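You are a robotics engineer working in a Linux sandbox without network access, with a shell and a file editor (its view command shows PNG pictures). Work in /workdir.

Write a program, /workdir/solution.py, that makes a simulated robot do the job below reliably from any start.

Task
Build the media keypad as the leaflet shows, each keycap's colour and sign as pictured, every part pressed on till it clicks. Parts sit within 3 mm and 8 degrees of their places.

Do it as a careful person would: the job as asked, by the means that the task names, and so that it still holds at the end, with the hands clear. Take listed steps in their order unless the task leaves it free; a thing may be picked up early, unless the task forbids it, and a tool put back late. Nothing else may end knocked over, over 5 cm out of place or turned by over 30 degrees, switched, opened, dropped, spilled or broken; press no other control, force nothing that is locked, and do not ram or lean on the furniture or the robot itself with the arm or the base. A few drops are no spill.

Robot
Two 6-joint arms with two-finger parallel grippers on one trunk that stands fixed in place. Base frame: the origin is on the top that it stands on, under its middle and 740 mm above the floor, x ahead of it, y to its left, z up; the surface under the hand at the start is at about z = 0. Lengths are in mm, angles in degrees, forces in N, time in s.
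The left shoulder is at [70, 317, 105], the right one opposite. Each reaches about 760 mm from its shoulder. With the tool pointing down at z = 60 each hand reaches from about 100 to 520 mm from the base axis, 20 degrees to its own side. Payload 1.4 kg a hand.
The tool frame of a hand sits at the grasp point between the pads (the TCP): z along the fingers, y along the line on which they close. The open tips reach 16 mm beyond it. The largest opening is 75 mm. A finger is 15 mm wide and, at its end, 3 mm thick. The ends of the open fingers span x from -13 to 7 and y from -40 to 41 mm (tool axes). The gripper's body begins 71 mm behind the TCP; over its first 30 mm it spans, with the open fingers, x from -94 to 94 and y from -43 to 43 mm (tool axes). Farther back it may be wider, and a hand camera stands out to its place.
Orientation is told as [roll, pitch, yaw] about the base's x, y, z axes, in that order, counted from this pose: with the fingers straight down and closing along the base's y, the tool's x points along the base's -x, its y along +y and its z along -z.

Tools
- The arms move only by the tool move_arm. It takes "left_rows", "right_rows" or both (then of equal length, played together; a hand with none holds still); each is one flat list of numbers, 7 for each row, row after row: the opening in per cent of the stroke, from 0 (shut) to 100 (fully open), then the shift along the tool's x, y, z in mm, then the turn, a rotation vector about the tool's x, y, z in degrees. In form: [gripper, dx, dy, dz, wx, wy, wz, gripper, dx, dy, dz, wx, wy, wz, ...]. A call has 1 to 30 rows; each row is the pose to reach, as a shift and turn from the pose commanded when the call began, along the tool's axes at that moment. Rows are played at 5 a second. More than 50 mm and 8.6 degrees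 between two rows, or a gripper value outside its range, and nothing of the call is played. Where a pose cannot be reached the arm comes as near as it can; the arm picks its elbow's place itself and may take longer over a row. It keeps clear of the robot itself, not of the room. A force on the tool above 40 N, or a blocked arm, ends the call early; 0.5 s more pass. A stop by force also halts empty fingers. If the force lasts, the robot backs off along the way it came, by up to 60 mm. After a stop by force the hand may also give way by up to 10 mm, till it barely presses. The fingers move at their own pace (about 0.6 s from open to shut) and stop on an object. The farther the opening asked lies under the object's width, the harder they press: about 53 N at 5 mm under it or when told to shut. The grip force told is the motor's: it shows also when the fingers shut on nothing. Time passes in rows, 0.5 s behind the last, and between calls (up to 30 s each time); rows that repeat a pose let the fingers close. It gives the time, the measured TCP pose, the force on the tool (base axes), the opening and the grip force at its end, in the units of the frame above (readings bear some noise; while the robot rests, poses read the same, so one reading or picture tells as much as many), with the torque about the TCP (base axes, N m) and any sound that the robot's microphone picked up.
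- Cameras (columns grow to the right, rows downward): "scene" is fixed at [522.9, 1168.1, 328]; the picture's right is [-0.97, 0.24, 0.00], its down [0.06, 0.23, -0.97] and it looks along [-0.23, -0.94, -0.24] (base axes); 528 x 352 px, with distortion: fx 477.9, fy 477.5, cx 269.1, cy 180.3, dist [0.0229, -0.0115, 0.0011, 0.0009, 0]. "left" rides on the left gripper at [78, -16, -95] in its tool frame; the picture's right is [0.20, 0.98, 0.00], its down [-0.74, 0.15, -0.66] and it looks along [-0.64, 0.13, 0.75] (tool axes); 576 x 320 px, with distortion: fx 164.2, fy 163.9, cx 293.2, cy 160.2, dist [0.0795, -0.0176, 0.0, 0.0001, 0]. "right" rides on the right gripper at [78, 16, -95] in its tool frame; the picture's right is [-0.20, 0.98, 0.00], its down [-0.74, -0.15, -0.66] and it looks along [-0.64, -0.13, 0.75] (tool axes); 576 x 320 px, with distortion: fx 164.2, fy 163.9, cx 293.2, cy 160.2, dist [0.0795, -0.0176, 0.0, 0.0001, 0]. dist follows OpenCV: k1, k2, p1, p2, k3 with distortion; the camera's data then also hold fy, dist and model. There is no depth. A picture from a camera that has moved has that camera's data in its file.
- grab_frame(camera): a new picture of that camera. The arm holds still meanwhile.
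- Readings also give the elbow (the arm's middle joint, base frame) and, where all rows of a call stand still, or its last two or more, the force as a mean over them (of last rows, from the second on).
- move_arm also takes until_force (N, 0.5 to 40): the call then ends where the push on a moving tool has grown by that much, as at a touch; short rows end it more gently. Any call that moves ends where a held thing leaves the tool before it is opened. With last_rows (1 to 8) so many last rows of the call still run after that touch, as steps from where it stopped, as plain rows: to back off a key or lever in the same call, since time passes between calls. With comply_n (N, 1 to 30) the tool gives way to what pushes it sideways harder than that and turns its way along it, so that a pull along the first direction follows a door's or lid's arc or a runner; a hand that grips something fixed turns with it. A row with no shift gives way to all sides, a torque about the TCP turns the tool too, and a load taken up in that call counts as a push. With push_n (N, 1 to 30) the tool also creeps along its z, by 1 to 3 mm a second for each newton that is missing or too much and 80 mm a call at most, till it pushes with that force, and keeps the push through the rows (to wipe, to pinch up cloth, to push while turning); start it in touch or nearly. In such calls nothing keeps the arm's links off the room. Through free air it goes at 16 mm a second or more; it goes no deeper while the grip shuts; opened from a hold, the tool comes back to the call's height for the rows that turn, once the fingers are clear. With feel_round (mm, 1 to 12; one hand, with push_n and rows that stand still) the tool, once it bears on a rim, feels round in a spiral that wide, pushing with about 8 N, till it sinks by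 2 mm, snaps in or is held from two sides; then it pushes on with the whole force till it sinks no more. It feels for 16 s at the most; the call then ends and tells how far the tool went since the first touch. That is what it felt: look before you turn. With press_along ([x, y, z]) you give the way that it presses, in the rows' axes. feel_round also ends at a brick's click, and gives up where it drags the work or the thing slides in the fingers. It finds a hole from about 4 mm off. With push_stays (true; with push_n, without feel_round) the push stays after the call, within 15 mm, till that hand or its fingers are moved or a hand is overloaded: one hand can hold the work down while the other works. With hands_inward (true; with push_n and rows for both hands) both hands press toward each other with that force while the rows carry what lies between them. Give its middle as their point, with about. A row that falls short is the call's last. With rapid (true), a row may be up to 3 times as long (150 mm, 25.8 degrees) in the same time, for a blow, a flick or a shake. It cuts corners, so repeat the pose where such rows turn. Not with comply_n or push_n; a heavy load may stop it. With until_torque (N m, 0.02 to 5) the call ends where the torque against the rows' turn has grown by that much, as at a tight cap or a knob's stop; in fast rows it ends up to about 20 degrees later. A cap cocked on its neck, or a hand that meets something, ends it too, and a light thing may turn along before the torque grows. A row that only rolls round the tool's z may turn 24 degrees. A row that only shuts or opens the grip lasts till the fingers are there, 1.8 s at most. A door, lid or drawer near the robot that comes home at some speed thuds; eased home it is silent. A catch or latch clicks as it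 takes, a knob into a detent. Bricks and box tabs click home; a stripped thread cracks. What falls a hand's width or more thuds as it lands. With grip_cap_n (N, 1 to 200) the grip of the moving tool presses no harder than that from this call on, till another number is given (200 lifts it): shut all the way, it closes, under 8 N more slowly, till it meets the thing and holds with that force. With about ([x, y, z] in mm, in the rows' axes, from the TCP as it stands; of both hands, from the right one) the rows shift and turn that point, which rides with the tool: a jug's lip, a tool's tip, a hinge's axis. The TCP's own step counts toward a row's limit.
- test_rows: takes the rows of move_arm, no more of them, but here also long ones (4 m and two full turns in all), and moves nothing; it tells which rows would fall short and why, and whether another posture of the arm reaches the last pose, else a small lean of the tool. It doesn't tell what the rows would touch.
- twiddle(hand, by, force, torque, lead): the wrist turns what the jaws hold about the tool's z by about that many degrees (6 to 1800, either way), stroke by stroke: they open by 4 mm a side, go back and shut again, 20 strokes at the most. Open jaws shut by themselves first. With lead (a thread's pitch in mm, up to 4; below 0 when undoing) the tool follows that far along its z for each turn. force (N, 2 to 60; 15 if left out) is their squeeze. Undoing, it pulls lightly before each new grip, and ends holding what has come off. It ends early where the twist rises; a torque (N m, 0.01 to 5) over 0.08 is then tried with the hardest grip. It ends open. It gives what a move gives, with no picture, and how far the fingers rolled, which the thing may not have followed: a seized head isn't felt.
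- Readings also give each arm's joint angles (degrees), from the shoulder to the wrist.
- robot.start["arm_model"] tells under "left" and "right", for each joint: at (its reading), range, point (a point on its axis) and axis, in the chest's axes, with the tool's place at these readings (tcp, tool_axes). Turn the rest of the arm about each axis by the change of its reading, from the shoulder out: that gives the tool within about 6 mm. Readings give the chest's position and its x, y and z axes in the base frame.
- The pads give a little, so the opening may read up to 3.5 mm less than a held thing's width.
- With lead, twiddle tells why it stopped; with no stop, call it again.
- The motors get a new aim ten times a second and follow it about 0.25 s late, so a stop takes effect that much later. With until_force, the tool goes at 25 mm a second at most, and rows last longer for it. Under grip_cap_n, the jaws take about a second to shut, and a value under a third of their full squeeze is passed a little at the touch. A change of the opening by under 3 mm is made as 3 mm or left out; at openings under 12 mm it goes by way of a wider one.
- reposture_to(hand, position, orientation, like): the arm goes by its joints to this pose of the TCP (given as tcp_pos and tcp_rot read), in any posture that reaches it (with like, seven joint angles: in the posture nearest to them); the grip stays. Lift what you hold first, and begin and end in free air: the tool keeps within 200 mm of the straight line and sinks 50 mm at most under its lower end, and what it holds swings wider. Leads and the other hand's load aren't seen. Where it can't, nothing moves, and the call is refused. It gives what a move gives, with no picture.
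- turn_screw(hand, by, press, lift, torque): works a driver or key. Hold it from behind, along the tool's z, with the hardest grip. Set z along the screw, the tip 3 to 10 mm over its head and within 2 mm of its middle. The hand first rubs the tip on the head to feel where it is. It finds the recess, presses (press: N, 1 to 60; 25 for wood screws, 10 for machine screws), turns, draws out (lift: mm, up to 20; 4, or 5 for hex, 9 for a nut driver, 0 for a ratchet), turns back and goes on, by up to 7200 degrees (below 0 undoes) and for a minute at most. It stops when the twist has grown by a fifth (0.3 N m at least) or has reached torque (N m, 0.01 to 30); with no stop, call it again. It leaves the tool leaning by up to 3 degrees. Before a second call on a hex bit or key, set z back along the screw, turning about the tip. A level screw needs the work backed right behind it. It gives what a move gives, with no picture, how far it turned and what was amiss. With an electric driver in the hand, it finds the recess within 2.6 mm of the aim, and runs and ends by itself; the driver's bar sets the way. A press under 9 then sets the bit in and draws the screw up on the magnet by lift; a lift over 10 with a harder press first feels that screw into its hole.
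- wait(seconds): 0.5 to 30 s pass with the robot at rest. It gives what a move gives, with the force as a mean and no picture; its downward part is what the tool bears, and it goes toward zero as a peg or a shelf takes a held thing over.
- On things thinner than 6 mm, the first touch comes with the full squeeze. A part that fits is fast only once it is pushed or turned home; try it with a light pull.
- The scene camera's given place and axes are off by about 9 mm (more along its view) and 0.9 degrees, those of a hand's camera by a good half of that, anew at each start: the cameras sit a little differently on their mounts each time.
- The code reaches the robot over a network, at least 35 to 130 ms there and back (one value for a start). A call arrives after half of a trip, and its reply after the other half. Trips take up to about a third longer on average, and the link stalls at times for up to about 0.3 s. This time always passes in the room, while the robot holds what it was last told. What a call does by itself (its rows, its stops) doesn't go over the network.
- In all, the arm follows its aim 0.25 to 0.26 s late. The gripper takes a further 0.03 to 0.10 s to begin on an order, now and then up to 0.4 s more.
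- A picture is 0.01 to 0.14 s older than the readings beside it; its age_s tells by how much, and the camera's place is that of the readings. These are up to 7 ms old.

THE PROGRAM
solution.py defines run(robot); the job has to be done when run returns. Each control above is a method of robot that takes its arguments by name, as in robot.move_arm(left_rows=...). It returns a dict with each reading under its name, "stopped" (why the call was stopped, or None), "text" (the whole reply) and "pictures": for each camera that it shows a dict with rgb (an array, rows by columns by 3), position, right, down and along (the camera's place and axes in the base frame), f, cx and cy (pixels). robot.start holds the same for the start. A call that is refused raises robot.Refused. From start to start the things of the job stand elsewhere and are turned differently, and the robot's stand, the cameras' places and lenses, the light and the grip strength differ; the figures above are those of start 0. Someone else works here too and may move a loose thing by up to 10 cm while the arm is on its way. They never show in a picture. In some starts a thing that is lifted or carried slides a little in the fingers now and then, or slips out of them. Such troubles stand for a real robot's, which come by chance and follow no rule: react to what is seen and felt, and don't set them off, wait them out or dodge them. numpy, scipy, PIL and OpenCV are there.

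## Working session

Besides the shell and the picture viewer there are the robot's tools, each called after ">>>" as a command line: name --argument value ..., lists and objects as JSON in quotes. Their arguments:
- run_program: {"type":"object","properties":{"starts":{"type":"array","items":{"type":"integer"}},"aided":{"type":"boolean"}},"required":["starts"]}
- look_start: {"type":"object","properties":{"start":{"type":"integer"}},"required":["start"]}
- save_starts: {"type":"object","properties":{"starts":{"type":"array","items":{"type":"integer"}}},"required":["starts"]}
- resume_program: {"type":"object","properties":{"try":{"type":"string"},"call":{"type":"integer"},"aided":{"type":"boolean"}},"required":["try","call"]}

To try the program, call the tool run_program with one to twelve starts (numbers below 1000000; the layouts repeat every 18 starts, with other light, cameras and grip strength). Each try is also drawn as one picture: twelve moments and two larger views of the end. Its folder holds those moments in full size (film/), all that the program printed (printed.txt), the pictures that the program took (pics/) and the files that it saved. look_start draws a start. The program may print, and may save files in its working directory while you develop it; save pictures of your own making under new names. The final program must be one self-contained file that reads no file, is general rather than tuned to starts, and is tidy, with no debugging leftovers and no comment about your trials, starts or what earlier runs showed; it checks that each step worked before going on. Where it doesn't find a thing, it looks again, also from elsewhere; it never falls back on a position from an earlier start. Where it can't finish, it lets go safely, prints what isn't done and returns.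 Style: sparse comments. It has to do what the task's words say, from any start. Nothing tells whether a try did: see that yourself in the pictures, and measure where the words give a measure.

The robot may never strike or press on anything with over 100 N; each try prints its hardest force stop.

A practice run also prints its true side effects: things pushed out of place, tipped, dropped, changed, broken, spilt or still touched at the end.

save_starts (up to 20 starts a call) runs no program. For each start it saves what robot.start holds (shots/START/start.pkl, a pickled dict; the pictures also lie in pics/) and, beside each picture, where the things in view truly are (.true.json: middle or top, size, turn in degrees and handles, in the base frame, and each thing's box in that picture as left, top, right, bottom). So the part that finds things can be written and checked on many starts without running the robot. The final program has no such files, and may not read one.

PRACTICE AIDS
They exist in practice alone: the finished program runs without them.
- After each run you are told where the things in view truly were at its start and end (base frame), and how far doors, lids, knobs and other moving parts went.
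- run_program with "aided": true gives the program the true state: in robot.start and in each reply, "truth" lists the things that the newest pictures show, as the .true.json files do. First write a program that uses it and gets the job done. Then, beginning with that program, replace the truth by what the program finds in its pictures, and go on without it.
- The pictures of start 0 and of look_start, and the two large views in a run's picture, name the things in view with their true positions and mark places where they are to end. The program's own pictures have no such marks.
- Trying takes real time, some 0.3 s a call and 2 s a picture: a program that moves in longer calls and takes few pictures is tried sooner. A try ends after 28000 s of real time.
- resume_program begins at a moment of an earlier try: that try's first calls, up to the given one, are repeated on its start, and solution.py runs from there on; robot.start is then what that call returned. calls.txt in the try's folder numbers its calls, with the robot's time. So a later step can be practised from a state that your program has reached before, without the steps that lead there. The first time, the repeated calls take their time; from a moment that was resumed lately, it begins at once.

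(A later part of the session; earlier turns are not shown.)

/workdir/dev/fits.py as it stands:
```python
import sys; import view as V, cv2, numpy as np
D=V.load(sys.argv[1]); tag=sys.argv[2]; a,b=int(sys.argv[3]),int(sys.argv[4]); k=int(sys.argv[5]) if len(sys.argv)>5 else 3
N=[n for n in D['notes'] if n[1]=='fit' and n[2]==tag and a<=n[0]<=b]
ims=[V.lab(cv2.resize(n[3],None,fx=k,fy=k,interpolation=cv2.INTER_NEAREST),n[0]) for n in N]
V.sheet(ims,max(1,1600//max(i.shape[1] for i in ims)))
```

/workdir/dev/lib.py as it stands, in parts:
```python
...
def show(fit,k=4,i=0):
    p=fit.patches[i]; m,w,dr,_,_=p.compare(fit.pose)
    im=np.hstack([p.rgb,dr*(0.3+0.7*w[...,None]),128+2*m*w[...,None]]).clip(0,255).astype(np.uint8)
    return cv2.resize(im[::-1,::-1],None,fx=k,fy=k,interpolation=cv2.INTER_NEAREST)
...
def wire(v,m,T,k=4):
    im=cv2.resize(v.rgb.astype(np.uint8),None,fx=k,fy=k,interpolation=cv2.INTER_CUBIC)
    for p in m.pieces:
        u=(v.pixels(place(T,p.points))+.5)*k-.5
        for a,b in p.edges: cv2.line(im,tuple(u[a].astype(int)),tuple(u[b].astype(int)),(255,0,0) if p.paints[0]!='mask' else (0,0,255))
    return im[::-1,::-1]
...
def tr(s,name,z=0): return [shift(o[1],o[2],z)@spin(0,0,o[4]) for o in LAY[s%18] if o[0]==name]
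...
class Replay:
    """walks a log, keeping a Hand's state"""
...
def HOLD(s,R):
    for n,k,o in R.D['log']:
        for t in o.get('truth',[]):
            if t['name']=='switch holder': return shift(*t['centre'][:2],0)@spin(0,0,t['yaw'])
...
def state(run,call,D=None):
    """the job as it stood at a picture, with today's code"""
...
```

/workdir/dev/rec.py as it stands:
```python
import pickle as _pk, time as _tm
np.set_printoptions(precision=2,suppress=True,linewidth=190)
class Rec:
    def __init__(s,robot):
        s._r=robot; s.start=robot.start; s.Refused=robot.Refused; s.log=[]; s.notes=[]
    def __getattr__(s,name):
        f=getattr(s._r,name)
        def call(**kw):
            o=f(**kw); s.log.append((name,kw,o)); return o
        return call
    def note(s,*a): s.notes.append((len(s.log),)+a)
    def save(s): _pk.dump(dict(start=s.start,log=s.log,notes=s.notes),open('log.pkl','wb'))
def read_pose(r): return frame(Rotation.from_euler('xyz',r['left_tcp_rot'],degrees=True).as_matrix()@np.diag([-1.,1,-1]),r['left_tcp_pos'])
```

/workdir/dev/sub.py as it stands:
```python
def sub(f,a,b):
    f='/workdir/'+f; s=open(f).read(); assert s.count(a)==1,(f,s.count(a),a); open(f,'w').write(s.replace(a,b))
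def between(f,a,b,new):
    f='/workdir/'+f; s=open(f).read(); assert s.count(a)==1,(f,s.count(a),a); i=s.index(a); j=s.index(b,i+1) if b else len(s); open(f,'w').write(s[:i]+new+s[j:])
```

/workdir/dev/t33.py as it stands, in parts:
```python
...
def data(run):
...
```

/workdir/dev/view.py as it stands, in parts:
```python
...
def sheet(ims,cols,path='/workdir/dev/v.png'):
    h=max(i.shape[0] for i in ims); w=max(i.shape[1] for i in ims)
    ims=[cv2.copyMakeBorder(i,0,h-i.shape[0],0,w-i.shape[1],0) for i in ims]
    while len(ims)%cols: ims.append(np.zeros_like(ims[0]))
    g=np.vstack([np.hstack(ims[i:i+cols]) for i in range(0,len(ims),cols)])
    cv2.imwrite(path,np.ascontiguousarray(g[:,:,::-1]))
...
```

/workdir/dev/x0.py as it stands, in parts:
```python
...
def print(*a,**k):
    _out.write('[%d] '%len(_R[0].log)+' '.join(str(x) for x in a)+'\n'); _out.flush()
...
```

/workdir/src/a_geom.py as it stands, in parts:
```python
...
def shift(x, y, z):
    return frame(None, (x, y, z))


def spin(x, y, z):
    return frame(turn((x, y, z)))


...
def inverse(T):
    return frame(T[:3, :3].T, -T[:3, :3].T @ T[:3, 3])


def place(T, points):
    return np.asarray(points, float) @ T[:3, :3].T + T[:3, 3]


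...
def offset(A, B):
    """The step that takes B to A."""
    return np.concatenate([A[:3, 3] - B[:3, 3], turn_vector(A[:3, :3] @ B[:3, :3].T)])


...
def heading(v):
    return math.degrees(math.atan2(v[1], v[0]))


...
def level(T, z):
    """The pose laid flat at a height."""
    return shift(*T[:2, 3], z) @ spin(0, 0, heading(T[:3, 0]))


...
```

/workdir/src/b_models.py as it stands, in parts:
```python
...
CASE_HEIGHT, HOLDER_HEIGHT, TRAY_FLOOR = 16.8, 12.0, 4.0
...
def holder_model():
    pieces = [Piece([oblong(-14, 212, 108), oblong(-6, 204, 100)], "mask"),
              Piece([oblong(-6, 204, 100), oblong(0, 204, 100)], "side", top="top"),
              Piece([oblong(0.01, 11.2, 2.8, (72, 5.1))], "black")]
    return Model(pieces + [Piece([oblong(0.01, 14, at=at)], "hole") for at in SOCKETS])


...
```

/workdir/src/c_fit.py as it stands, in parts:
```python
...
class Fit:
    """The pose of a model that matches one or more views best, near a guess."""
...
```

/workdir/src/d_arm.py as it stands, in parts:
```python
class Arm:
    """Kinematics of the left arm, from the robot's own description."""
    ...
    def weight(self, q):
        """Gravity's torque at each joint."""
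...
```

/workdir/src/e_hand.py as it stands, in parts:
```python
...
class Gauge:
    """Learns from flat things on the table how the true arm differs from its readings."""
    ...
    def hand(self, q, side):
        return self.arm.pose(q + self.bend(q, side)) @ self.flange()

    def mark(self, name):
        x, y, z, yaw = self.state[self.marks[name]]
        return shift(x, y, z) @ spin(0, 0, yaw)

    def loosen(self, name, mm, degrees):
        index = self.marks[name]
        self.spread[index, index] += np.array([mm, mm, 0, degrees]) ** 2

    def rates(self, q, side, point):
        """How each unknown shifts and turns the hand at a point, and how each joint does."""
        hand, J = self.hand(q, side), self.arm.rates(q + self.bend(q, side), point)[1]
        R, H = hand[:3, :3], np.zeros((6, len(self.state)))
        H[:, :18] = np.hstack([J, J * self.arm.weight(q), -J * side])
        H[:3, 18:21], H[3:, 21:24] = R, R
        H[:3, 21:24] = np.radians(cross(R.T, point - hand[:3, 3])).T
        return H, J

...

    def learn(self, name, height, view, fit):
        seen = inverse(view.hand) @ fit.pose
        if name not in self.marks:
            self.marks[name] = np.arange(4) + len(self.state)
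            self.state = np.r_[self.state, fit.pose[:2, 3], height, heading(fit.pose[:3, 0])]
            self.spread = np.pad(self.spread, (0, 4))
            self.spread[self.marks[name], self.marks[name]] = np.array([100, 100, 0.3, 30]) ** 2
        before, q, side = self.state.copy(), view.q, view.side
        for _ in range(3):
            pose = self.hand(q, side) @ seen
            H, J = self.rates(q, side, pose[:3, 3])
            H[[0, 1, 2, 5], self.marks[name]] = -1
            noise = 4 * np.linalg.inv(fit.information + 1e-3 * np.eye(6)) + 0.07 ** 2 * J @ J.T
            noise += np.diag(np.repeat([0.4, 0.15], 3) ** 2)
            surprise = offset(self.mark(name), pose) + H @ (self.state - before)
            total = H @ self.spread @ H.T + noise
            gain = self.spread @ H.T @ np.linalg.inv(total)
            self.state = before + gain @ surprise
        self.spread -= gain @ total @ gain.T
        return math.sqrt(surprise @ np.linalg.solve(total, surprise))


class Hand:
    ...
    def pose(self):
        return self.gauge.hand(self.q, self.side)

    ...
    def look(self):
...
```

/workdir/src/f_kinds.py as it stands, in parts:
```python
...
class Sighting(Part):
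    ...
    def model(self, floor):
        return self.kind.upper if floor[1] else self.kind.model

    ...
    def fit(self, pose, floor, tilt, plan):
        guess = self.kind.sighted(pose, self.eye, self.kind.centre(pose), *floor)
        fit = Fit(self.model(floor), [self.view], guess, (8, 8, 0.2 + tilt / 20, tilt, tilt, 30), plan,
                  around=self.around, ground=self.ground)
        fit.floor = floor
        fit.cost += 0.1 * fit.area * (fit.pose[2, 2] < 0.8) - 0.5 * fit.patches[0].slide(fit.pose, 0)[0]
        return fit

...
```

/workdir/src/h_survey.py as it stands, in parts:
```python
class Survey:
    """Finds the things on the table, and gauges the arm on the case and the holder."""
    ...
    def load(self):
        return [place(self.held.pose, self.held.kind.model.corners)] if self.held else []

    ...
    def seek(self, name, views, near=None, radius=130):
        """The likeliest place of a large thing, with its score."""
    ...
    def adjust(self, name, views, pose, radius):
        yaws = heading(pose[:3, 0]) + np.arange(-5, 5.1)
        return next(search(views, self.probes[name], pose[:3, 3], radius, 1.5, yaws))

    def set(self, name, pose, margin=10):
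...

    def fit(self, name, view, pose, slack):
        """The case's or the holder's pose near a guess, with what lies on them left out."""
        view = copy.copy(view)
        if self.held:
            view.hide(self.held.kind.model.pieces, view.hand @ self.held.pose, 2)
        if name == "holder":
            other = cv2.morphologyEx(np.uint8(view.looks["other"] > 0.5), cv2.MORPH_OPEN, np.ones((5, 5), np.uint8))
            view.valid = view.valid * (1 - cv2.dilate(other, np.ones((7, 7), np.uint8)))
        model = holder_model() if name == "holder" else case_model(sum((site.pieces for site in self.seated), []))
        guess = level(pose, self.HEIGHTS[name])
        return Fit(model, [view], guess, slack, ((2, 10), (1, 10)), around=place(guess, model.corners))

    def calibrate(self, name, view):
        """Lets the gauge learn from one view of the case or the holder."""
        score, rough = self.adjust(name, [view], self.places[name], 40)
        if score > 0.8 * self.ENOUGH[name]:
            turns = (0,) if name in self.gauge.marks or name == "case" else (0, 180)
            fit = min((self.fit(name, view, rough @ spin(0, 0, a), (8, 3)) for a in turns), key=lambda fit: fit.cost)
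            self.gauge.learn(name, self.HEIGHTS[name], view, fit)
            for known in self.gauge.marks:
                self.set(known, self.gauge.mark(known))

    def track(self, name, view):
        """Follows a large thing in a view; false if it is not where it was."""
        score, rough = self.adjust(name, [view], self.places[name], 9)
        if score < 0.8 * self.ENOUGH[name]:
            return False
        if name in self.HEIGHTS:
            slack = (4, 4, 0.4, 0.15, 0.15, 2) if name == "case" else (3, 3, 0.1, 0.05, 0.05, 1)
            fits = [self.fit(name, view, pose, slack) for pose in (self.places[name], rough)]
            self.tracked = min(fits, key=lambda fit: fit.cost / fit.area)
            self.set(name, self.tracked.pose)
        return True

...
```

View /workdir/dev/v.png

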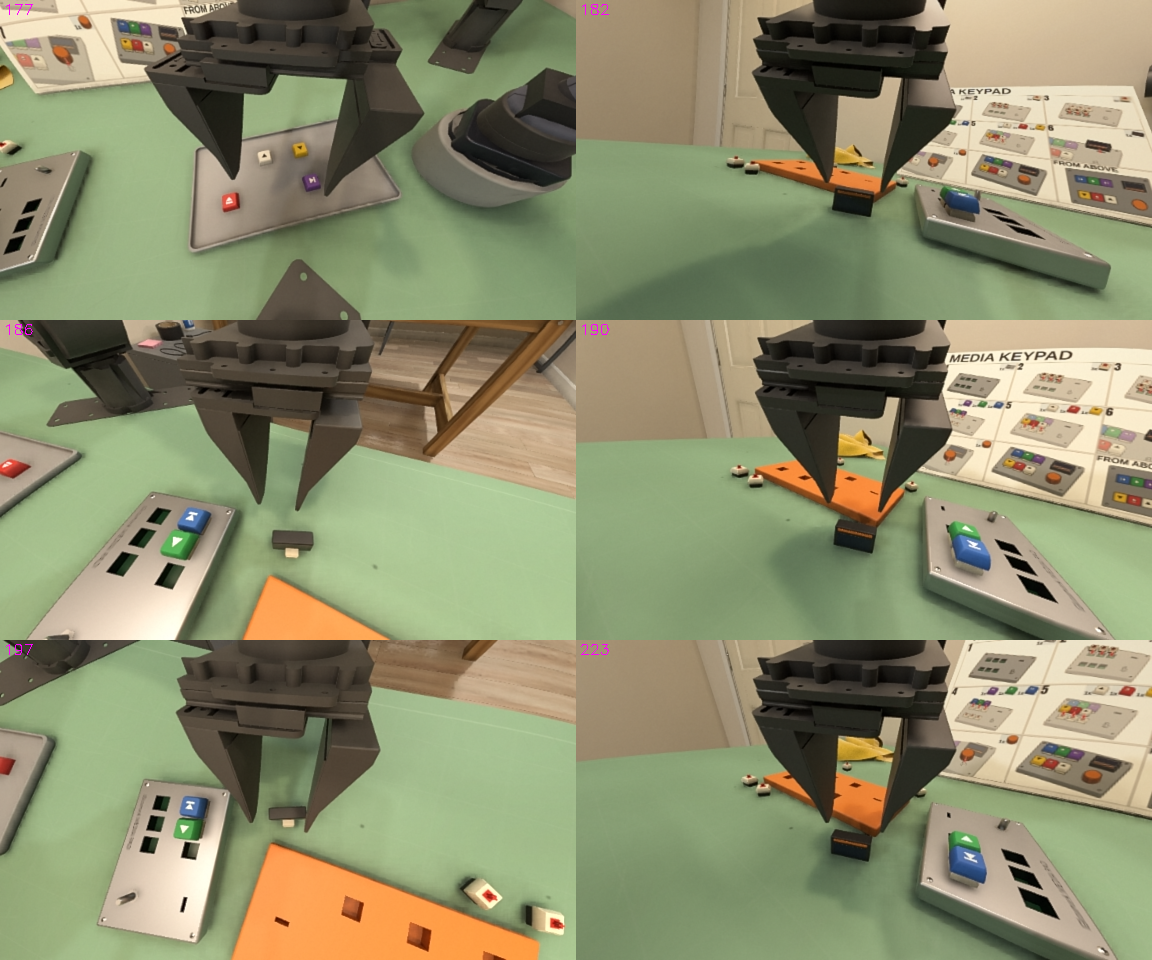

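```bash
cd /workdir/dev; cat > t40.py <<'E'
from lib import *
run='021_start0'; D=V.load(run)
for c in (19,58,62,100,129,186,190,197,223):
    J,v=state(run,c,D); S=J.survey
    if c in (19,100,129,186): print('state',S.gauge.state[:24])
    out=[]
    for n in ('case','holder'):
        sc,rough=S.adjust(n,[v],S.places[n],25)
        if sc>0.4:
            f=S.fit(n,v,rough,(8,3)); d=offset(f.pose,S.places[n]); out.append('%s %.2f %s sd %s mis %d'%(n,sc,d,f.doubt[[2,3,4]],f.misfit))
    print(c,v.q.round(),out)
E
python t40.py
```

```text
state [ 0.   -5.37  4.45 -1.47  0.55  2.12  0.    0.23 -0.13  1.94 -0.05  0.   -0.01  0.    0.   -0.02  0.06  0.06 -4.74 -1.51  1.17 -1.83  0.96 -0.25]
19 [ -5.  46.  60.  75.  88. -26.] ['case 0.59 [ 2.59 -1.72 13.09  3.93 -9.91  1.25] sd [0.78 0.99 0.86] mis 6', 'holder 0.97 [1.98 5.4  1.82 0.64 0.43 0.8 ] sd [0.04 0.03 0.04] mis 8']
58 [-14.  52.  49.  78.  90.  87.] ['case 0.72 [ 5.54 -0.11 10.52 -3.21  1.89 -0.14] sd [0.13 0.05 0.05] mis 6', 'holder 0.64 [26.23 -9.14 27.31  1.75  2.82 -1.91] sd [0.57 0.51 0.26] mis 9']
62 [ -7.  59.  36.  72.  83. -19.] ['holder 0.70 [ -2.73 -10.4   -2.74   3.11   1.45   4.63] sd [0.1  0.06 0.07] mis 7']
state [ 0.   -5.89  4.46 -1.49  0.53  2.03  0.    0.29 -0.13  1.85 -0.04  0.   -0.01  0.    0.   -0.02  0.06  0.06 -4.68 -1.63  1.08 -1.83  0.94 -0.25]
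100 [ 68. -15. 136.  64.  88. -61.] []
state [ 0.   -4.64  3.13 -1.42  0.52  2.02  0.    0.25 -0.05  1.79 -0.04  0.   -0.    0.    0.   -0.03  0.06  0.06 -4.06 -1.6  -0.56 -1.83  0.91 -0.25]
129 [ 49.  -9. 132.  61.  89. -79.] []
state [ 0.   -4.64  3.12 -1.42  0.52  2.02  0.    0.25 -0.05  1.79 -0.04  0.   -0.    0.    0.   -0.03  0.06  0.06 -4.05 -1.59 -0.58 -1.83  0.91 -0.25]
186 [-38.   8. 114.  56.  84. 108.] ['case 0.80 [ 4.94 -0.21  8.13 -3.2  -0.55 -0.68] sd [0.06 0.04 0.04] mis 9']
190 [-33.  13. 107.  46.  64. -55.] ['case 0.75 [ 5.08 -6.31  2.86 -0.67  0.39  0.15] sd [0.05 0.03 0.03] mis 11', 'holder 0.83 [ 0.53 -2.24  5.43 -0.18  0.2   1.69] sd [0.13 0.05 0.09] mis 13']
197 [-47.  14. 121.  40.  57.  98.] ['case 0.79 [ 3.27  0.31  9.59 -3.53 -0.23 -1.37] sd [0.06 0.04 0.03] mis 10', 'holder 0.49 [ -2.49   2.3  -10.17   7.04   2.75  -0.35] sd [0.27 0.17 0.33] mis 9']
223 [-29.  13. 108.  46.  73. -48.] ['case 0.85 [ 4.41 -6.35  1.9  -0.53  0.44 -0.15] sd [0.04 0.02 0.03] mis 10', 'holder 0.75 [-23.14   0.27   2.71  -0.52   0.12  -1.6 ] sd [0.26 0.06 0.16] mis 8']
```

```bash
cd /workdir; for r in runs/02[01]_* runs/019_*; do echo $r $(grep -h "learn" $r/out.txt | sed 's/.*learn//; s/ mis//; s/ surprise//'); done; cd dev; cat > t41.py <<'E'
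from lib import *
for run in sorted(d.split('/')[-1] for d in glob.glob('/workdir/runs/02[01]_*')+glob.glob('/workdir/runs/019_*')):
    D=V.load(run); st=[n[2] for n in D['notes'] if n[1]=='state' and n[0]>=16][0]; print(run,st['gauge'][0][1:24].round(1))
E
python t41.py; python fits.py 021_start0 case 0 16 2; cp v.png v1.png; python fits.py 021_start0 holder 0 16 2; python -c "
import cv2,view as V
V.sheet([cv2.imread('v1.png')[...,::-1],cv2.imread('v.png')[...,::-1]],1)"
```

```text
runs/020_start12 case 6 0.5 case 6 1.6 case 8 1.1 case 7 4.5 holder 6 6.2 holder 5 1.3 holder 6 2.8
runs/020_start3 case 6 1.6 case 7 1.6 case 5 2.3 case 6 2.6 holder 5 4.6 holder 5 2.1 holder 6 3.3
runs/020_start8 case 6 1.3 case 11 1.8 case 5 2.0 case 7 1.6 holder 6 2.8 holder 5 2.6 holder 6 3.0
runs/021_start0 case 8 1.5 case 7 1.7 case 12 1.6 case 12 3.4 holder 11 31.1 holder 7 18.5 holder 9 34.7
runs/021_start3 case 6 1.6 case 7 1.6 case 5 2.4 case 6 2.6 holder 5 4.8 holder 5 2.3 holder 6 3.4
runs/021_start8 case 6 1.3 case 10 1.8 case 6 1.8 case 7 1.6 holder 6 3.1 holder 5 2.9 holder 6 3.0
runs/019_start12 case 6 0.5 case 5 1.3 case 7 1.3 case 7 3.9 holder 6 6.4 holder 5 1.6 holder 5 2.7
runs/019_start3 case 6 1.6 case 7 1.7 case 5 2.4 case 6 2.7 holder 5 4.4 holder 5 2.1 holder 6 3.0
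019_start12 [-0.7  0.1  0.3  0.3  1.3  0.   0.   0.   0.5 -0.   0.   0.1  0.   0.   0.   0.1  0.1 -1.7  1.8 -0.3 -0.4 -0.1 -0.1]
019_start3 [-1.   0.4  1.6  2.4 -3.8  0.   0.1  0.1  0.6  0.   0.   0.1  0.   0.   0.   0.1  0.1 -1.3  0.7 -0.9 -0.1 -0.2  0.1]
020_start12 [-0.7  0.2  0.2  0.3  1.1  0.   0.   0.1  0.5 -0.   0.   0.1  0.   0.   0.   0.1  0.1 -1.6  1.6 -0.3 -0.5 -0.1 -0.1]
020_start3 [-1.2  0.6  1.6  2.3 -4.1  0.   0.1  0.1  0.6 -0.   0.   0.1  0.   0.   0.   0.1  0.1 -1.5  0.5 -1.  -0.  -0.2  0.1]
020_start8 [-0.8 -0.3 -1.7  1.2 -3.   0.   0.1  0.   0.3  0.   0.   0.1  0.   0.  -0.   0.1  0.1 -1.6  1.6 -1.  -0.  -0.1  0. ]
021_start0 [-5.4  4.4 -1.5  0.6  2.1  0.   0.2 -0.1  1.9 -0.   0.  -0.   0.   0.  -0.   0.1  0.1 -4.7 -1.5  1.2 -1.8  1.  -0.3]
021_start3 [-1.2  0.5  1.5  2.3 -3.9  0.   0.1  0.1  0.6 -0.   0.   0.1  0.   0.   0.   0.1  0.1 -1.5  0.7 -1.1 -0.1 -0.1  0.1]
021_start8 [-0.8 -0.3 -1.6  1.3 -3.1  0.   0.1  0.   0.3  0.   0.   0.1  0.   0.  -0.   0.1  0.1 -1.8  1.5 -0.9  0.  -0.1  0. ]
```

View /workdir/dev/v.png

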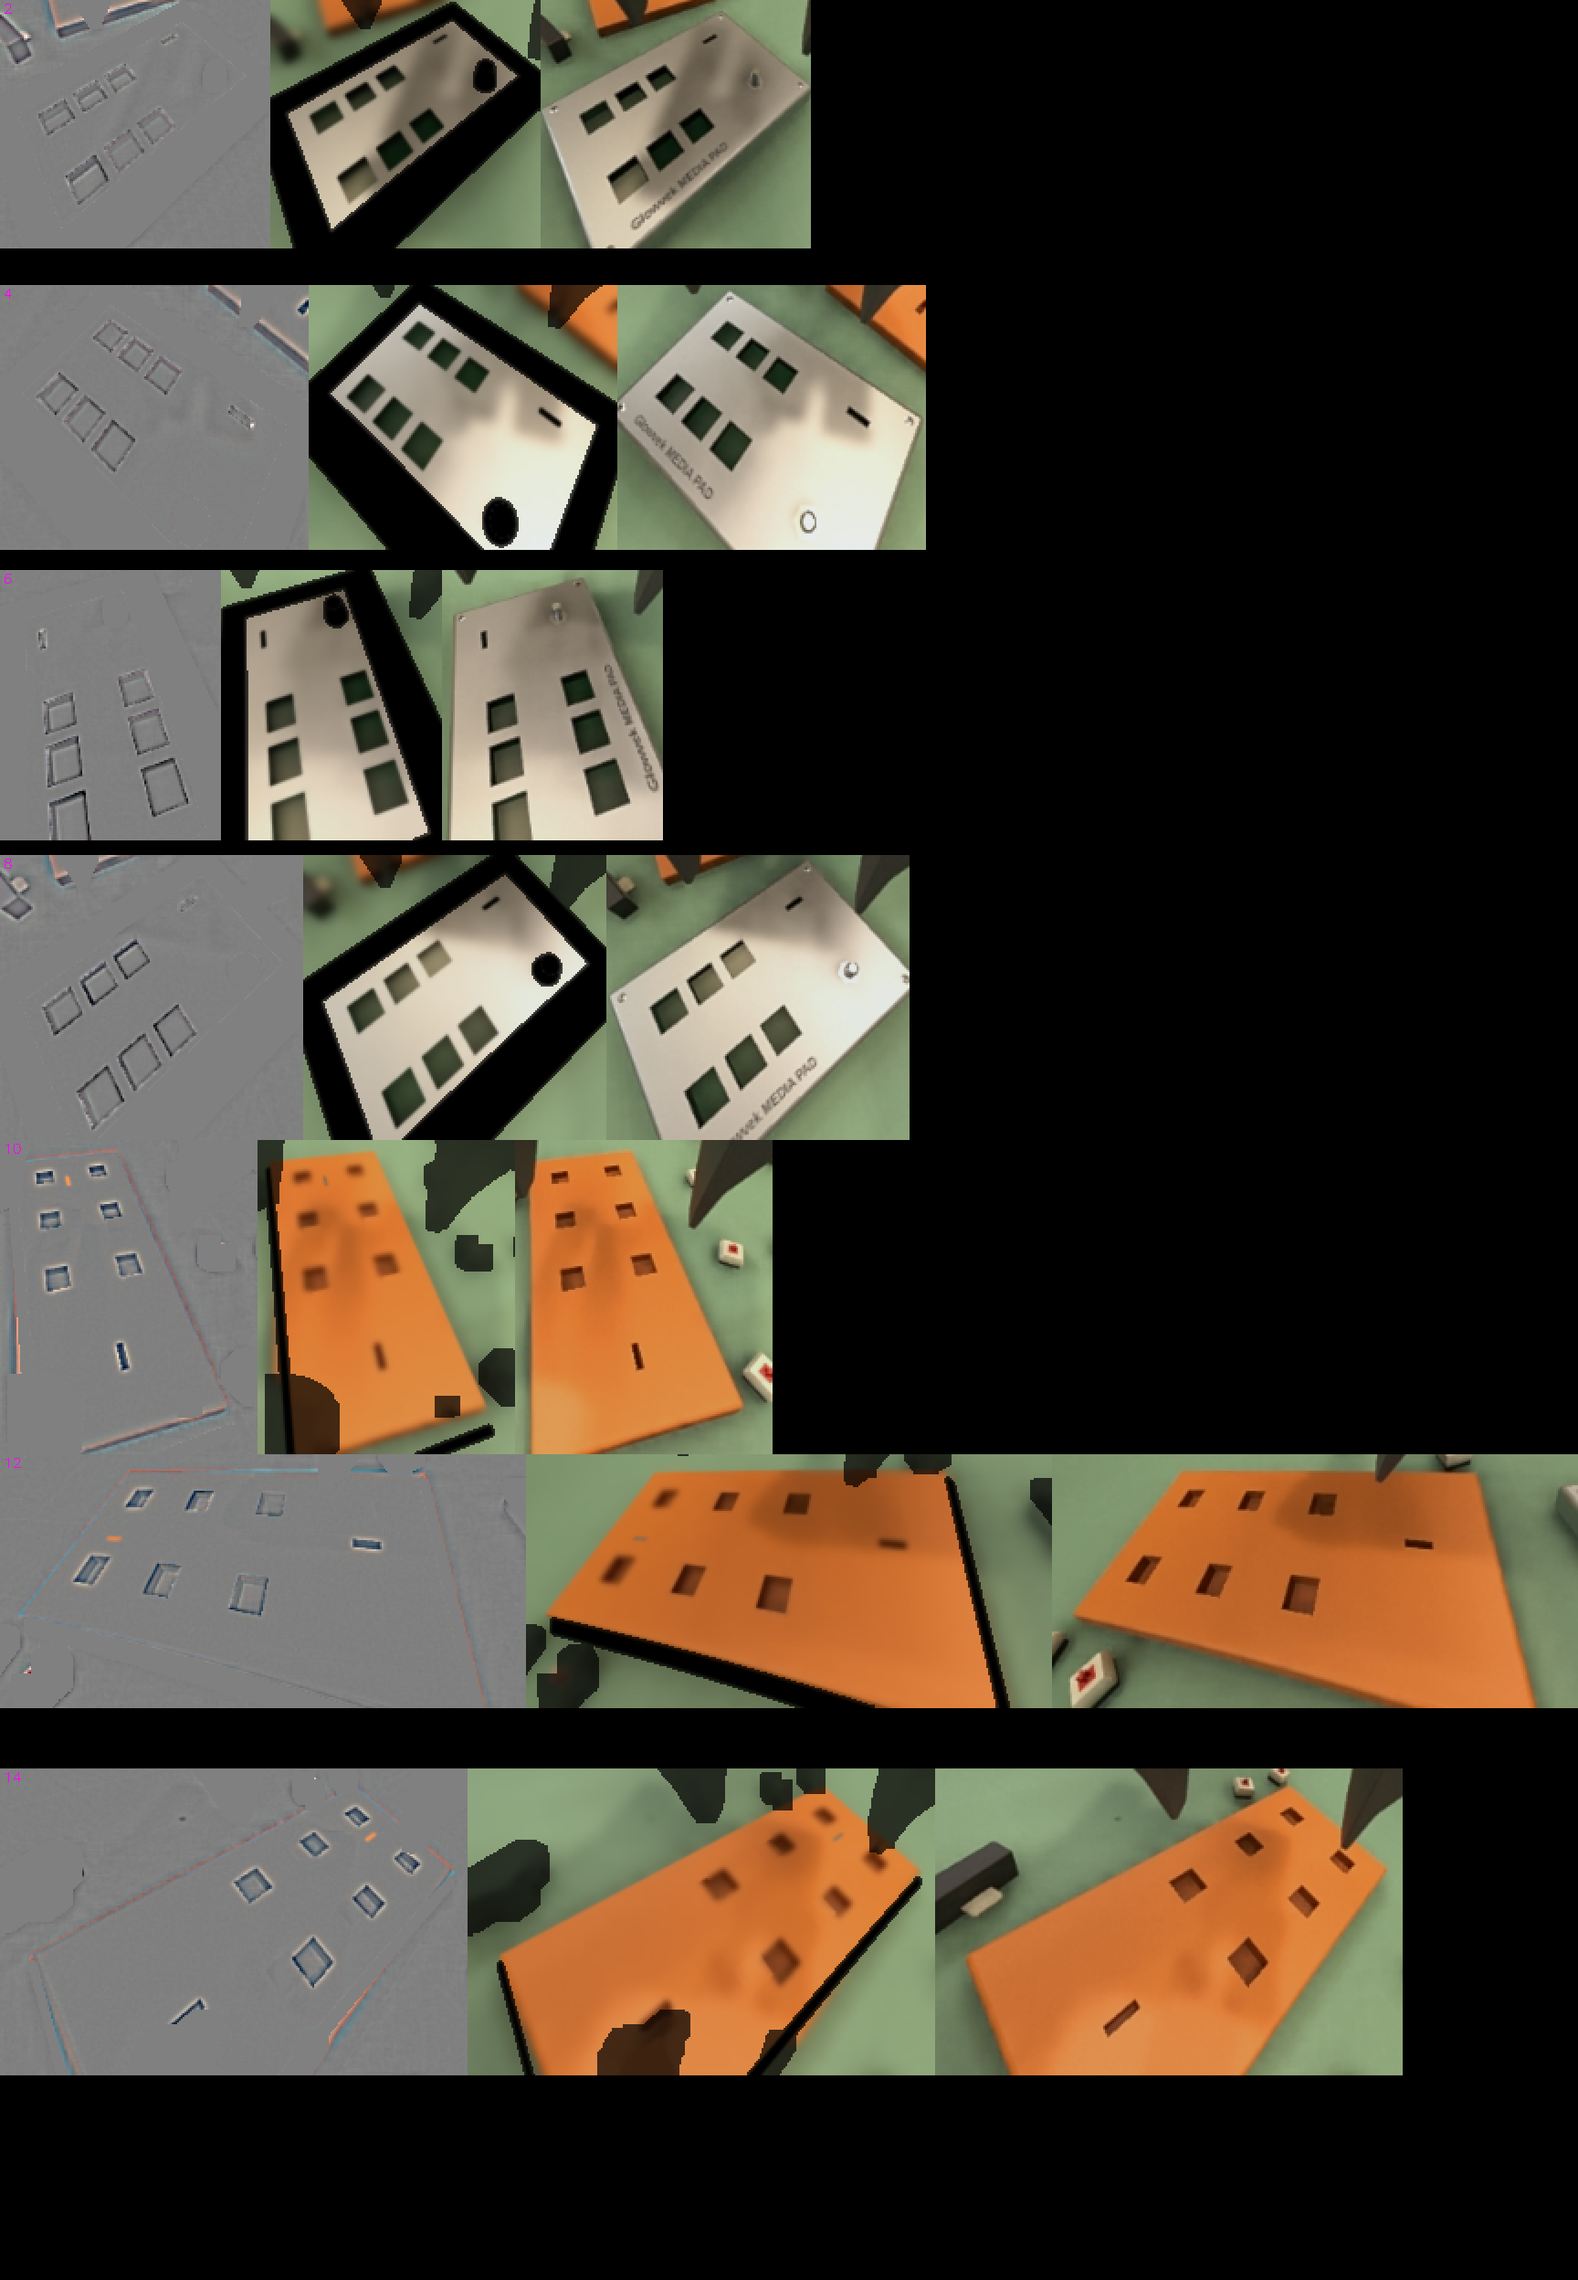

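```bash
cd /workdir/dev; cat > t42.py <<'E'
from lib import *
run='021_start0'; D=V.load(run)
J,v=state(run,10,D); S=J.survey
sc,rough=S.adjust('holder',[v],S.places['holder'],40)
for a in (0,180):
    f=S.fit('holder',v,rough@spin(0,0,a),(8,3)); print(a,f.cost,f.area,f.misfit,offset(f.pose,level(rough@spin(0,0,a),12)))
print(D['log'][9][2]['truth'][:3])
E
python t42.py
```

```text
0 1302.000244140625 12526.0 11.370600988159206 [ 1.22 -3.27 -6.21  8.88 -3.12  3.02]
180 1301.38818359375 13318.0 12.500338690575049 [-2.81 -0.42  8.67  4.67  4.99 -0.98]
[{'name': 'keypad case', 'centre': [353.0, 346.0, 14.0], 'size': [128.0, 88.0, 28.0], 'yaw': -33.0, 'tilt': 0, 'foot_top_z': [0.0, 28.0]}, {'name': 'key switch', 'centre': [571.0, 353.0, 8.0], 'size': [16.0, 16.0, 17.0], 'yaw': 78.0, 'tilt': 0, 'foot_top_z': [0.0, 17.0]}, {'name': 'key switch', 'centre': [542.0, 387.0, 8.0], 'size': [16.0, 16.0, 17.0], 'yaw': 105.0, 'tilt': 0, 'foot_top_z': [0.0, 17.0]}]
```

```bash
cd /workdir/dev; cat > t42.py <<'E'
from lib import *
run='021_start0'; D=V.load(run)
J,v=state(run,10,D); S=J.survey
print(S.places['holder'][:3,3],S.gauge.state[:24])
sc,rough=S.adjust('holder',[v],S.places['holder'],40); print(sc,rough[:3,3],heading(rough[:3,0]))
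ims=[wire(v,holder_model(),level(rough@spin(0,0,180),12),2)[:640,200:1000]]
for a in (0,180):
    f=S.fit('holder',v,rough@spin(0,0,a),(8,3)); print(a,f.cost,f.area,f.misfit,offset(f.pose,level(rough@spin(0,0,a),12)))
ims.append(show(f,2))
V.sheet(ims,2)
E
python t42.py
```

```text
[490.1 460.1  12. ] [ 0.    0.9  -0.37 -1.88  2.14  0.07  0.   -0.09  0.04  0.38 -0.01  0.    0.19  0.    0.    0.01  0.1   0.06 -1.11 -0.65 -1.94 -0.13  0.06  0.02]
0.757138729095459 [500.6 470.6   0. ] 45.0
0 1302.000244140625 12526.0 11.370600988159206 [ 1.22 -3.27 -6.21  8.88 -3.12  3.02]
180 1301.38818359375 13318.0 12.500338690575049 [-2.81 -0.42  8.67  4.67  4.99 -0.98]
```

View /workdir/dev/v.png

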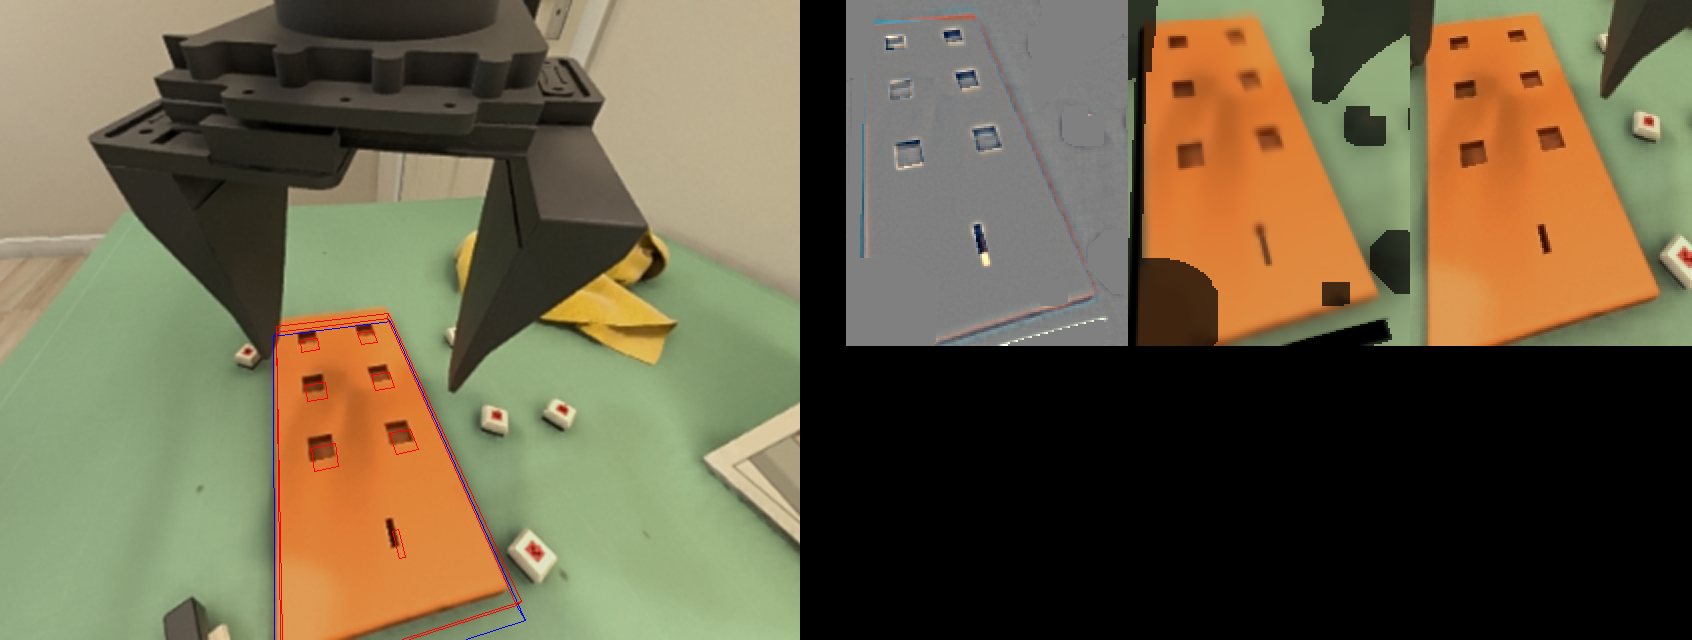

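```bash
cd /workdir/dev; cat > e.py <<'E'
from sub import *
sub('src/e_hand.py','''    def learn(self, name, height, view, fit):
        seen = inverse(view.hand) @ fit.pose
        if name not in self.marks:
''','''    def taught(self, name, height, view, fit):
        """The gauge after a flat thing was seen, and how unlikely that sight was, in standard deviations."""
        gauge = copy.copy(self)
        gauge.marks = dict(self.marks)
        return gauge, gauge.learn(name, height, view, fit)

    def learn(self, name, height, view, fit):
        seen = inverse(view.hand) @ fit.pose
        if name not in self.marks:
''')
sub('src/e_hand.py','        self.spread -= gain @ total @ gain.T\n','        self.spread = self.spread - gain @ total @ gain.T\n')
between('src/e_hand.py','    def loosen(','    def rates(self, q, side, point)','')
between('src/h_survey.py','''        score, rough = self.adjust(name, [view], self.places[name], 40)''','    def track(','''        score, rough = self.adjust(name, [view], self.places[name], 40)
        if score < 0.8 * self.ENOUGH[name]:
            return
        starts = [rough, self.places[name]] if name in self.gauge.marks else [rough]
        if name == "holder":
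            starts += [rough @ shift(aside, 0, 0) for aside in (7, -7)]
            starts += [start @ spin(0, 0, 180) for start in starts if name not in self.gauge.marks]
        flat = [self.fit(name, view, start, (8, 8, 0.5, 0.04, 0.04, 3), ((2, 10),)) for start in starts]
        flat.sort(key=lambda fit: fit.cost / fit.area)
        fits = [self.fit(name, view, fit.pose, (8, 3), ((1, 14),)) for fit in flat[:3]]
        fit = min(fits, key=lambda fit: fit.cost / fit.area)
        if self.gauge.taught(name, self.HEIGHTS[name], view, fit)[1] < 9:
            self.gauge.learn(name, self.HEIGHTS[name], view, fit)
            for known in self.gauge.marks:
                self.set(known, self.gauge.mark(known))

''')
sub('src/h_survey.py','def fit(self, name, view, pose, slack):','def fit(self, name, view, pose, slack, plan=((2, 10), (1, 10))):')
sub('src/h_survey.py','''        guess = level(pose, self.HEIGHTS[name])
        return Fit(model, [view], guess, slack, ((2, 10), (1, 10)), around=place(guess, model.corners))''','''        flat = level(pose, self.HEIGHTS[name])
        guess = pose if pose[2, 3] else flat
        return Fit(model, [view], guess, slack, plan, flat, place(flat, model.corners))''')
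E
python e.py; ls -d ../runs/01[6-9]_* ../runs/02* | xargs -n1 basename | tr '\n' ' '
cat > t43.py <<'E'
from lib import *
from multiprocessing import Pool
def one(run):
    R=Replay(run); s=int(run.split('start')[1]); S=Survey(R); R.h=S.hand; out=[]; data=[]
    old=Gauge.taught
    def taught(g,name,h,v,f):
        r=old(g,name,h,v,f); out.append('%d/%.1f'%(f.misfit,r[1])); data.append((name,v.q,v.side,inverse(v.hand)@f.pose,f.information,v.hand)); return r
    Gauge.taught=taught
    S.set('case',tr(s,'keypad case',CASE_HEIGHT)[0]); S.set('holder',level(HOLD(s,R),12)); t=time.time()
    for k,(c,tag) in enumerate(R):
        if k>6: break
        v=S.look(); name='case' if k<4 else 'holder'
        if k in (0,4): S.set(name,level(S.seek(name,[v],S.places[name])[1],S.HEIGHTS[name]))
        S.calibrate(name,v)
    Gauge.taught=old
    pickle.dump((R.start,data,S.hand.mount),open(f'/tmp/cal_{run}.pkl','wb'))
    return run,' '.join(out),S.gauge.state[[1,2,3,4,5,7,8,9,10,18,19,20,21,22,23]].round(1),int(time.time()-t)
runs=sorted(d.split('/')[-1] for d in glob.glob('/workdir/runs/01[678]_*')+glob.glob('/workdir/runs/021_*')+glob.glob('/workdir/runs/020_*12'))
for r in Pool(2).imap(one,runs): print(*r)
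E
python t43.py
```

```text
016_start2 016_start9 017_start19 017_start25 017_start28 017_start35 017_start40 017_start44 017_start52 017_start60 018_start0 018_start12 019_start12 019_start3 020_start12 020_start3 020_start8 021_start0 021_start3 021_start8 016_start2 9/0.7 7/2.9 15/2.4 12/2.9 7/6.1 7/2.8 7/2.3 [-1.2  0.1 -1.1 -1.4  1.1  0.1  0.1  0.7 -0.  -1.4  1.8 -0.5 -0.2  0.4 -0.1] 2
016_start9 11/1.0 15/1.4 9/1.3 14/2.8 9/2.4 8/2.9 8/2.2 [-0.3  0.2  0.4 -2.1  2.   0.   0.1  0.6 -0.  -1.6  2.6 -1.5 -0.1 -0.  -0.1] 3
017_start19 7/2.0 7/1.8 6/1.5 7/3.0 6/3.3 6/2.3 6/3.7 [-0.9  0.1  1.9  2.8 -4.5  0.1  0.1  0.8  0.  -1.3  1.  -1.  -0.  -0.2  0.1] 2
017_start25 4/1.8 7/1.6 4/1.9 7/2.8 6/2.4 5/2.7 5/2.7 [-0.3  0.5  3.6 -0.6 -0.4  0.   0.1  0.5  0.  -2.   1.5 -1.5 -0.3 -0.3 -0. ] 2
017_start28 5/1.7 4/2.0 4/1.6 6/3.7 4/3.1 4/0.9 4/3.2 [-1.1  0.2 -3.1  0.2 -1.8  0.1  0.   0.5 -0.  -1.5  0.3 -1.6 -0.1 -0.3  0. ] 2
017_start35 5/0.4 5/1.6 6/2.6 6/2.3 5/3.3 5/1.7 4/1.9 [-2.1  0.9 -1.2 -0.1  0.8  0.1  0.1  0.4 -0.  -1.9  1.  -2.  -0.2 -0.2 -0. ] 2
017_start40 15/2.3 15/1.6 19/1.5 16/1.1 9/15.0 8/3.7 13/14.7 [-0.7 -0.1 -3.6  2.2  1.   0.1  0.   0.1 -0.  -1.1  1.1 -0.5 -0.6  0.1 -0. ] 3
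017_start44 5/1.2 5/1.7 4/2.6 3/0.7 4/3.3 4/1.9 4/3.0 [-0.4 -0.8 -1.6  1.4 -2.1  0.1  0.   0.4  0.  -0.7  2.6 -0.9 -0.1  0.1 -0. ] 2
017_start52 5/0.7 5/2.1 5/2.1 7/3.7 5/3.5 4/1.8 4/1.4 [-1.1  1.  -1.  -1.2  0.9  0.1 -0.   0.4 -0.  -2.6  1.5 -2.2 -0.2 -0.3 -0.1] 2
017_start60 13/0.6 11/1.6 11/2.0 14/2.4 8/3.5 6/3.0 6/2.5 [-1.2  0.3 -0.3 -1.9  1.7  0.1  0.1  0.7 -0.  -1.8  1.2 -0.5 -0.1  0.1 -0.1] 2
018_start0 8/1.5 7/1.6 12/1.2 12/3.1 7/5.3 5/2.6 6/4.0 [-0.5 -0.  -1.3  1.9  1.2  0.   0.   0.7 -0.  -1.8  0.5 -0.7 -0.2 -0.1 -0. ] 2
018_start12 5/0.5 5/1.4 7/1.0 6/4.4 5/5.8 5/1.5 5/2.7 [-0.4 -0.1  0.3  0.3  1.3  0.   0.1  0.5 -0.  -1.5  1.9 -0.5 -0.4 -0.1 -0.1] 2
020_start12 5/0.5 5/1.5 7/1.1 6/4.4 5/5.7 5/1.5 5/2.8 [-0.7  0.2  0.2  0.3  1.2  0.   0.1  0.5 -0.  -1.6  1.7 -0.4 -0.5 -0.1 -0.1] 2
021_start0 7/1.5 7/1.6 12/1.4 12/3.3 7/5.2 5/2.2 6/5.4 [-0.6  0.  -1.1  1.8  0.9  0.   0.   0.9 -0.  -1.7 -0.1 -0.4 -0.3 -0.2 -0. ] 2
021_start3 6/1.5 6/1.7 5/2.7 5/2.6 5/4.3 4/2.4 5/3.1 [-1.2  0.5  1.5  2.3 -3.9  0.1  0.1  0.6 -0.  -1.5  0.8 -1.  -0.  -0.1  0.1] 3
021_start8 5/1.2 10/1.8 5/1.9 7/1.4 6/3.0 5/2.8 5/2.8 [-0.8 -0.3 -1.6  1.3 -3.   0.1  0.   0.3  0.  -1.7  1.6 -1.   0.  -0.1  0. ] 2
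```

```bash
cd /workdir/dev; cat > t44.py <<'E'
from lib import *
class O: pass
D=[pickle.load(open(f,'rb')) for f in sorted(glob.glob('/tmp/cal_*.pkl')) if '018_' not in f]
def go(d,mean,sd):
    g=Gauge(Arm(d[0])); g.state=mean.copy(); g.spread=np.diag(sd**2); out=[]
    for name,q,side,seen,info,_ in d[1]:
        v=O(); v.q,v.side=q,side; v.hand=g.hand(q,side); f=O(); f.pose=v.hand@seen; f.information=info
        s=g.taught(name,Survey.HEIGHTS[name],v,f)[1]
        if s<9: g.learn(name,Survey.HEIGHTS[name],v,f); out.append(s)
    return g,out
g0=Gauge(Arm(D[0][0])); mean=g0.state.copy(); sd=np.sqrt(np.diag(g0.spread)); print(g0.arm.weight(np.array([0,20,100,60,90,0.])),g0.arm.weight(np.array([0,55,45,60,90,0.])),g0.arm.weight(np.array([0,-15,135,60,90,0.])))
for it in range(41):
    R=[go(d,mean,sd) for d in D]; St=np.array([g.state[:24] for g,_ in R]); P=np.array([np.diag(g.spread)[:24] for g,_ in R])
    if it%20==0: print(it,'chi',np.mean([np.sum(np.square(o)) for _,o in R]).round(1),'\n mean',St.mean(0),'\n sd',np.sqrt(St.var(0)+P.mean(0)))
    mean[6:]=St.mean(0)[6:]
    if it>10: sd[6:]=np.sqrt(St.var(0)+P.mean(0))[6:]
print([np.round(o,1) for _,o in R])
E
python t44.py
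```

```text
[ 0.    7.91  4.99  0.   -0.   -0.  ] [ 0.   12.67  5.67  0.49 -0.    0.  ] [ 0.    2.78  4.99  0.   -0.   -0.  ]
0 chi 45.7 
 mean [ 0.   -0.89  0.2  -0.51  0.36 -0.44  0.    0.05  0.06  0.52 -0.    0.    0.15  0.    0.    0.    0.1   0.06 -1.6   1.32 -1.06 -0.2  -0.08 -0.03] 
 sd [0.   0.79 0.9  1.88 1.59 2.18 0.   0.04 0.11 0.29 0.3  0.   0.04 0.   0.   0.03 0.05 0.04 0.63 0.99 1.39 0.2  0.23 0.3 ]
20 chi 38.5 
 mean [ 0.   -0.9  -0.34 -0.17  0.35 -0.16  0.    0.05  0.09  1.15 -0.    0.    0.12  0.    0.   -0.01  0.01  0.11 -1.6   1.8   0.9  -0.27 -0.18  0.11] 
 sd [0.   0.42 0.67 1.87 1.63 2.1  0.   0.02 0.08 0.15 0.3  0.   0.02 0.   0.   0.02 0.03 0.03 0.19 0.68 0.9  0.12 0.18 0.31]
40 chi 39.1 
 mean [ 0.   -0.89 -0.33 -0.19  0.35 -0.07  0.    0.05  0.09  1.16  0.04  0.    0.12  0.    0.   -0.01  0.01  0.12 -1.59  1.86  0.84 -0.27 -0.18  0.22] 
 sd [0.   0.37 0.59 1.87 1.63 2.09 0.   0.01 0.06 0.1  0.3  0.   0.01 0.   0.   0.02 0.02 0.02 0.11 0.65 0.54 0.12 0.18 0.37]
[array([0.7, 4.1, 3.6, 1.7, 4.7, 2.4, 1.2]), array([1.2, 2.1, 1.8, 1.5, 2.3, 2.9, 1.3]), array([2.1, 1.7, 1.7, 1.6, 2. , 2. , 3.8]), array([2. , 1. , 2.2, 1.6, 2.3, 2.5, 2.8]), array([1.7, 2.4, 2.3, 2.8, 3.1, 1.2, 3.3]), array([0.6, 2.2, 1.9, 1.8, 3.2, 1.4, 2.3]), array([2.3, 2.5, 2.1, 1.2, 2.8]), array([1.2, 1.9, 2.1, 0.6, 3.3, 2.1, 1.8]), array([0.9, 2.2, 2.9, 3.6, 3.3, 1.3, 2. ]), array([0.9, 2.5, 1.1, 1.9, 2.6, 2.5, 1.7]), array([0.5, 2.1, 1.4, 4.3, 4.8, 1.1, 1.9]), array([1.4, 2.5, 2.6, 2.5, 4.4, 2. , 4.6]), array([1.5, 1.7, 3. , 1.7, 4.3, 1.3, 2.6]), array([1.2, 2. , 1.9, 1.4, 3.1, 2.6, 1.7])]
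```

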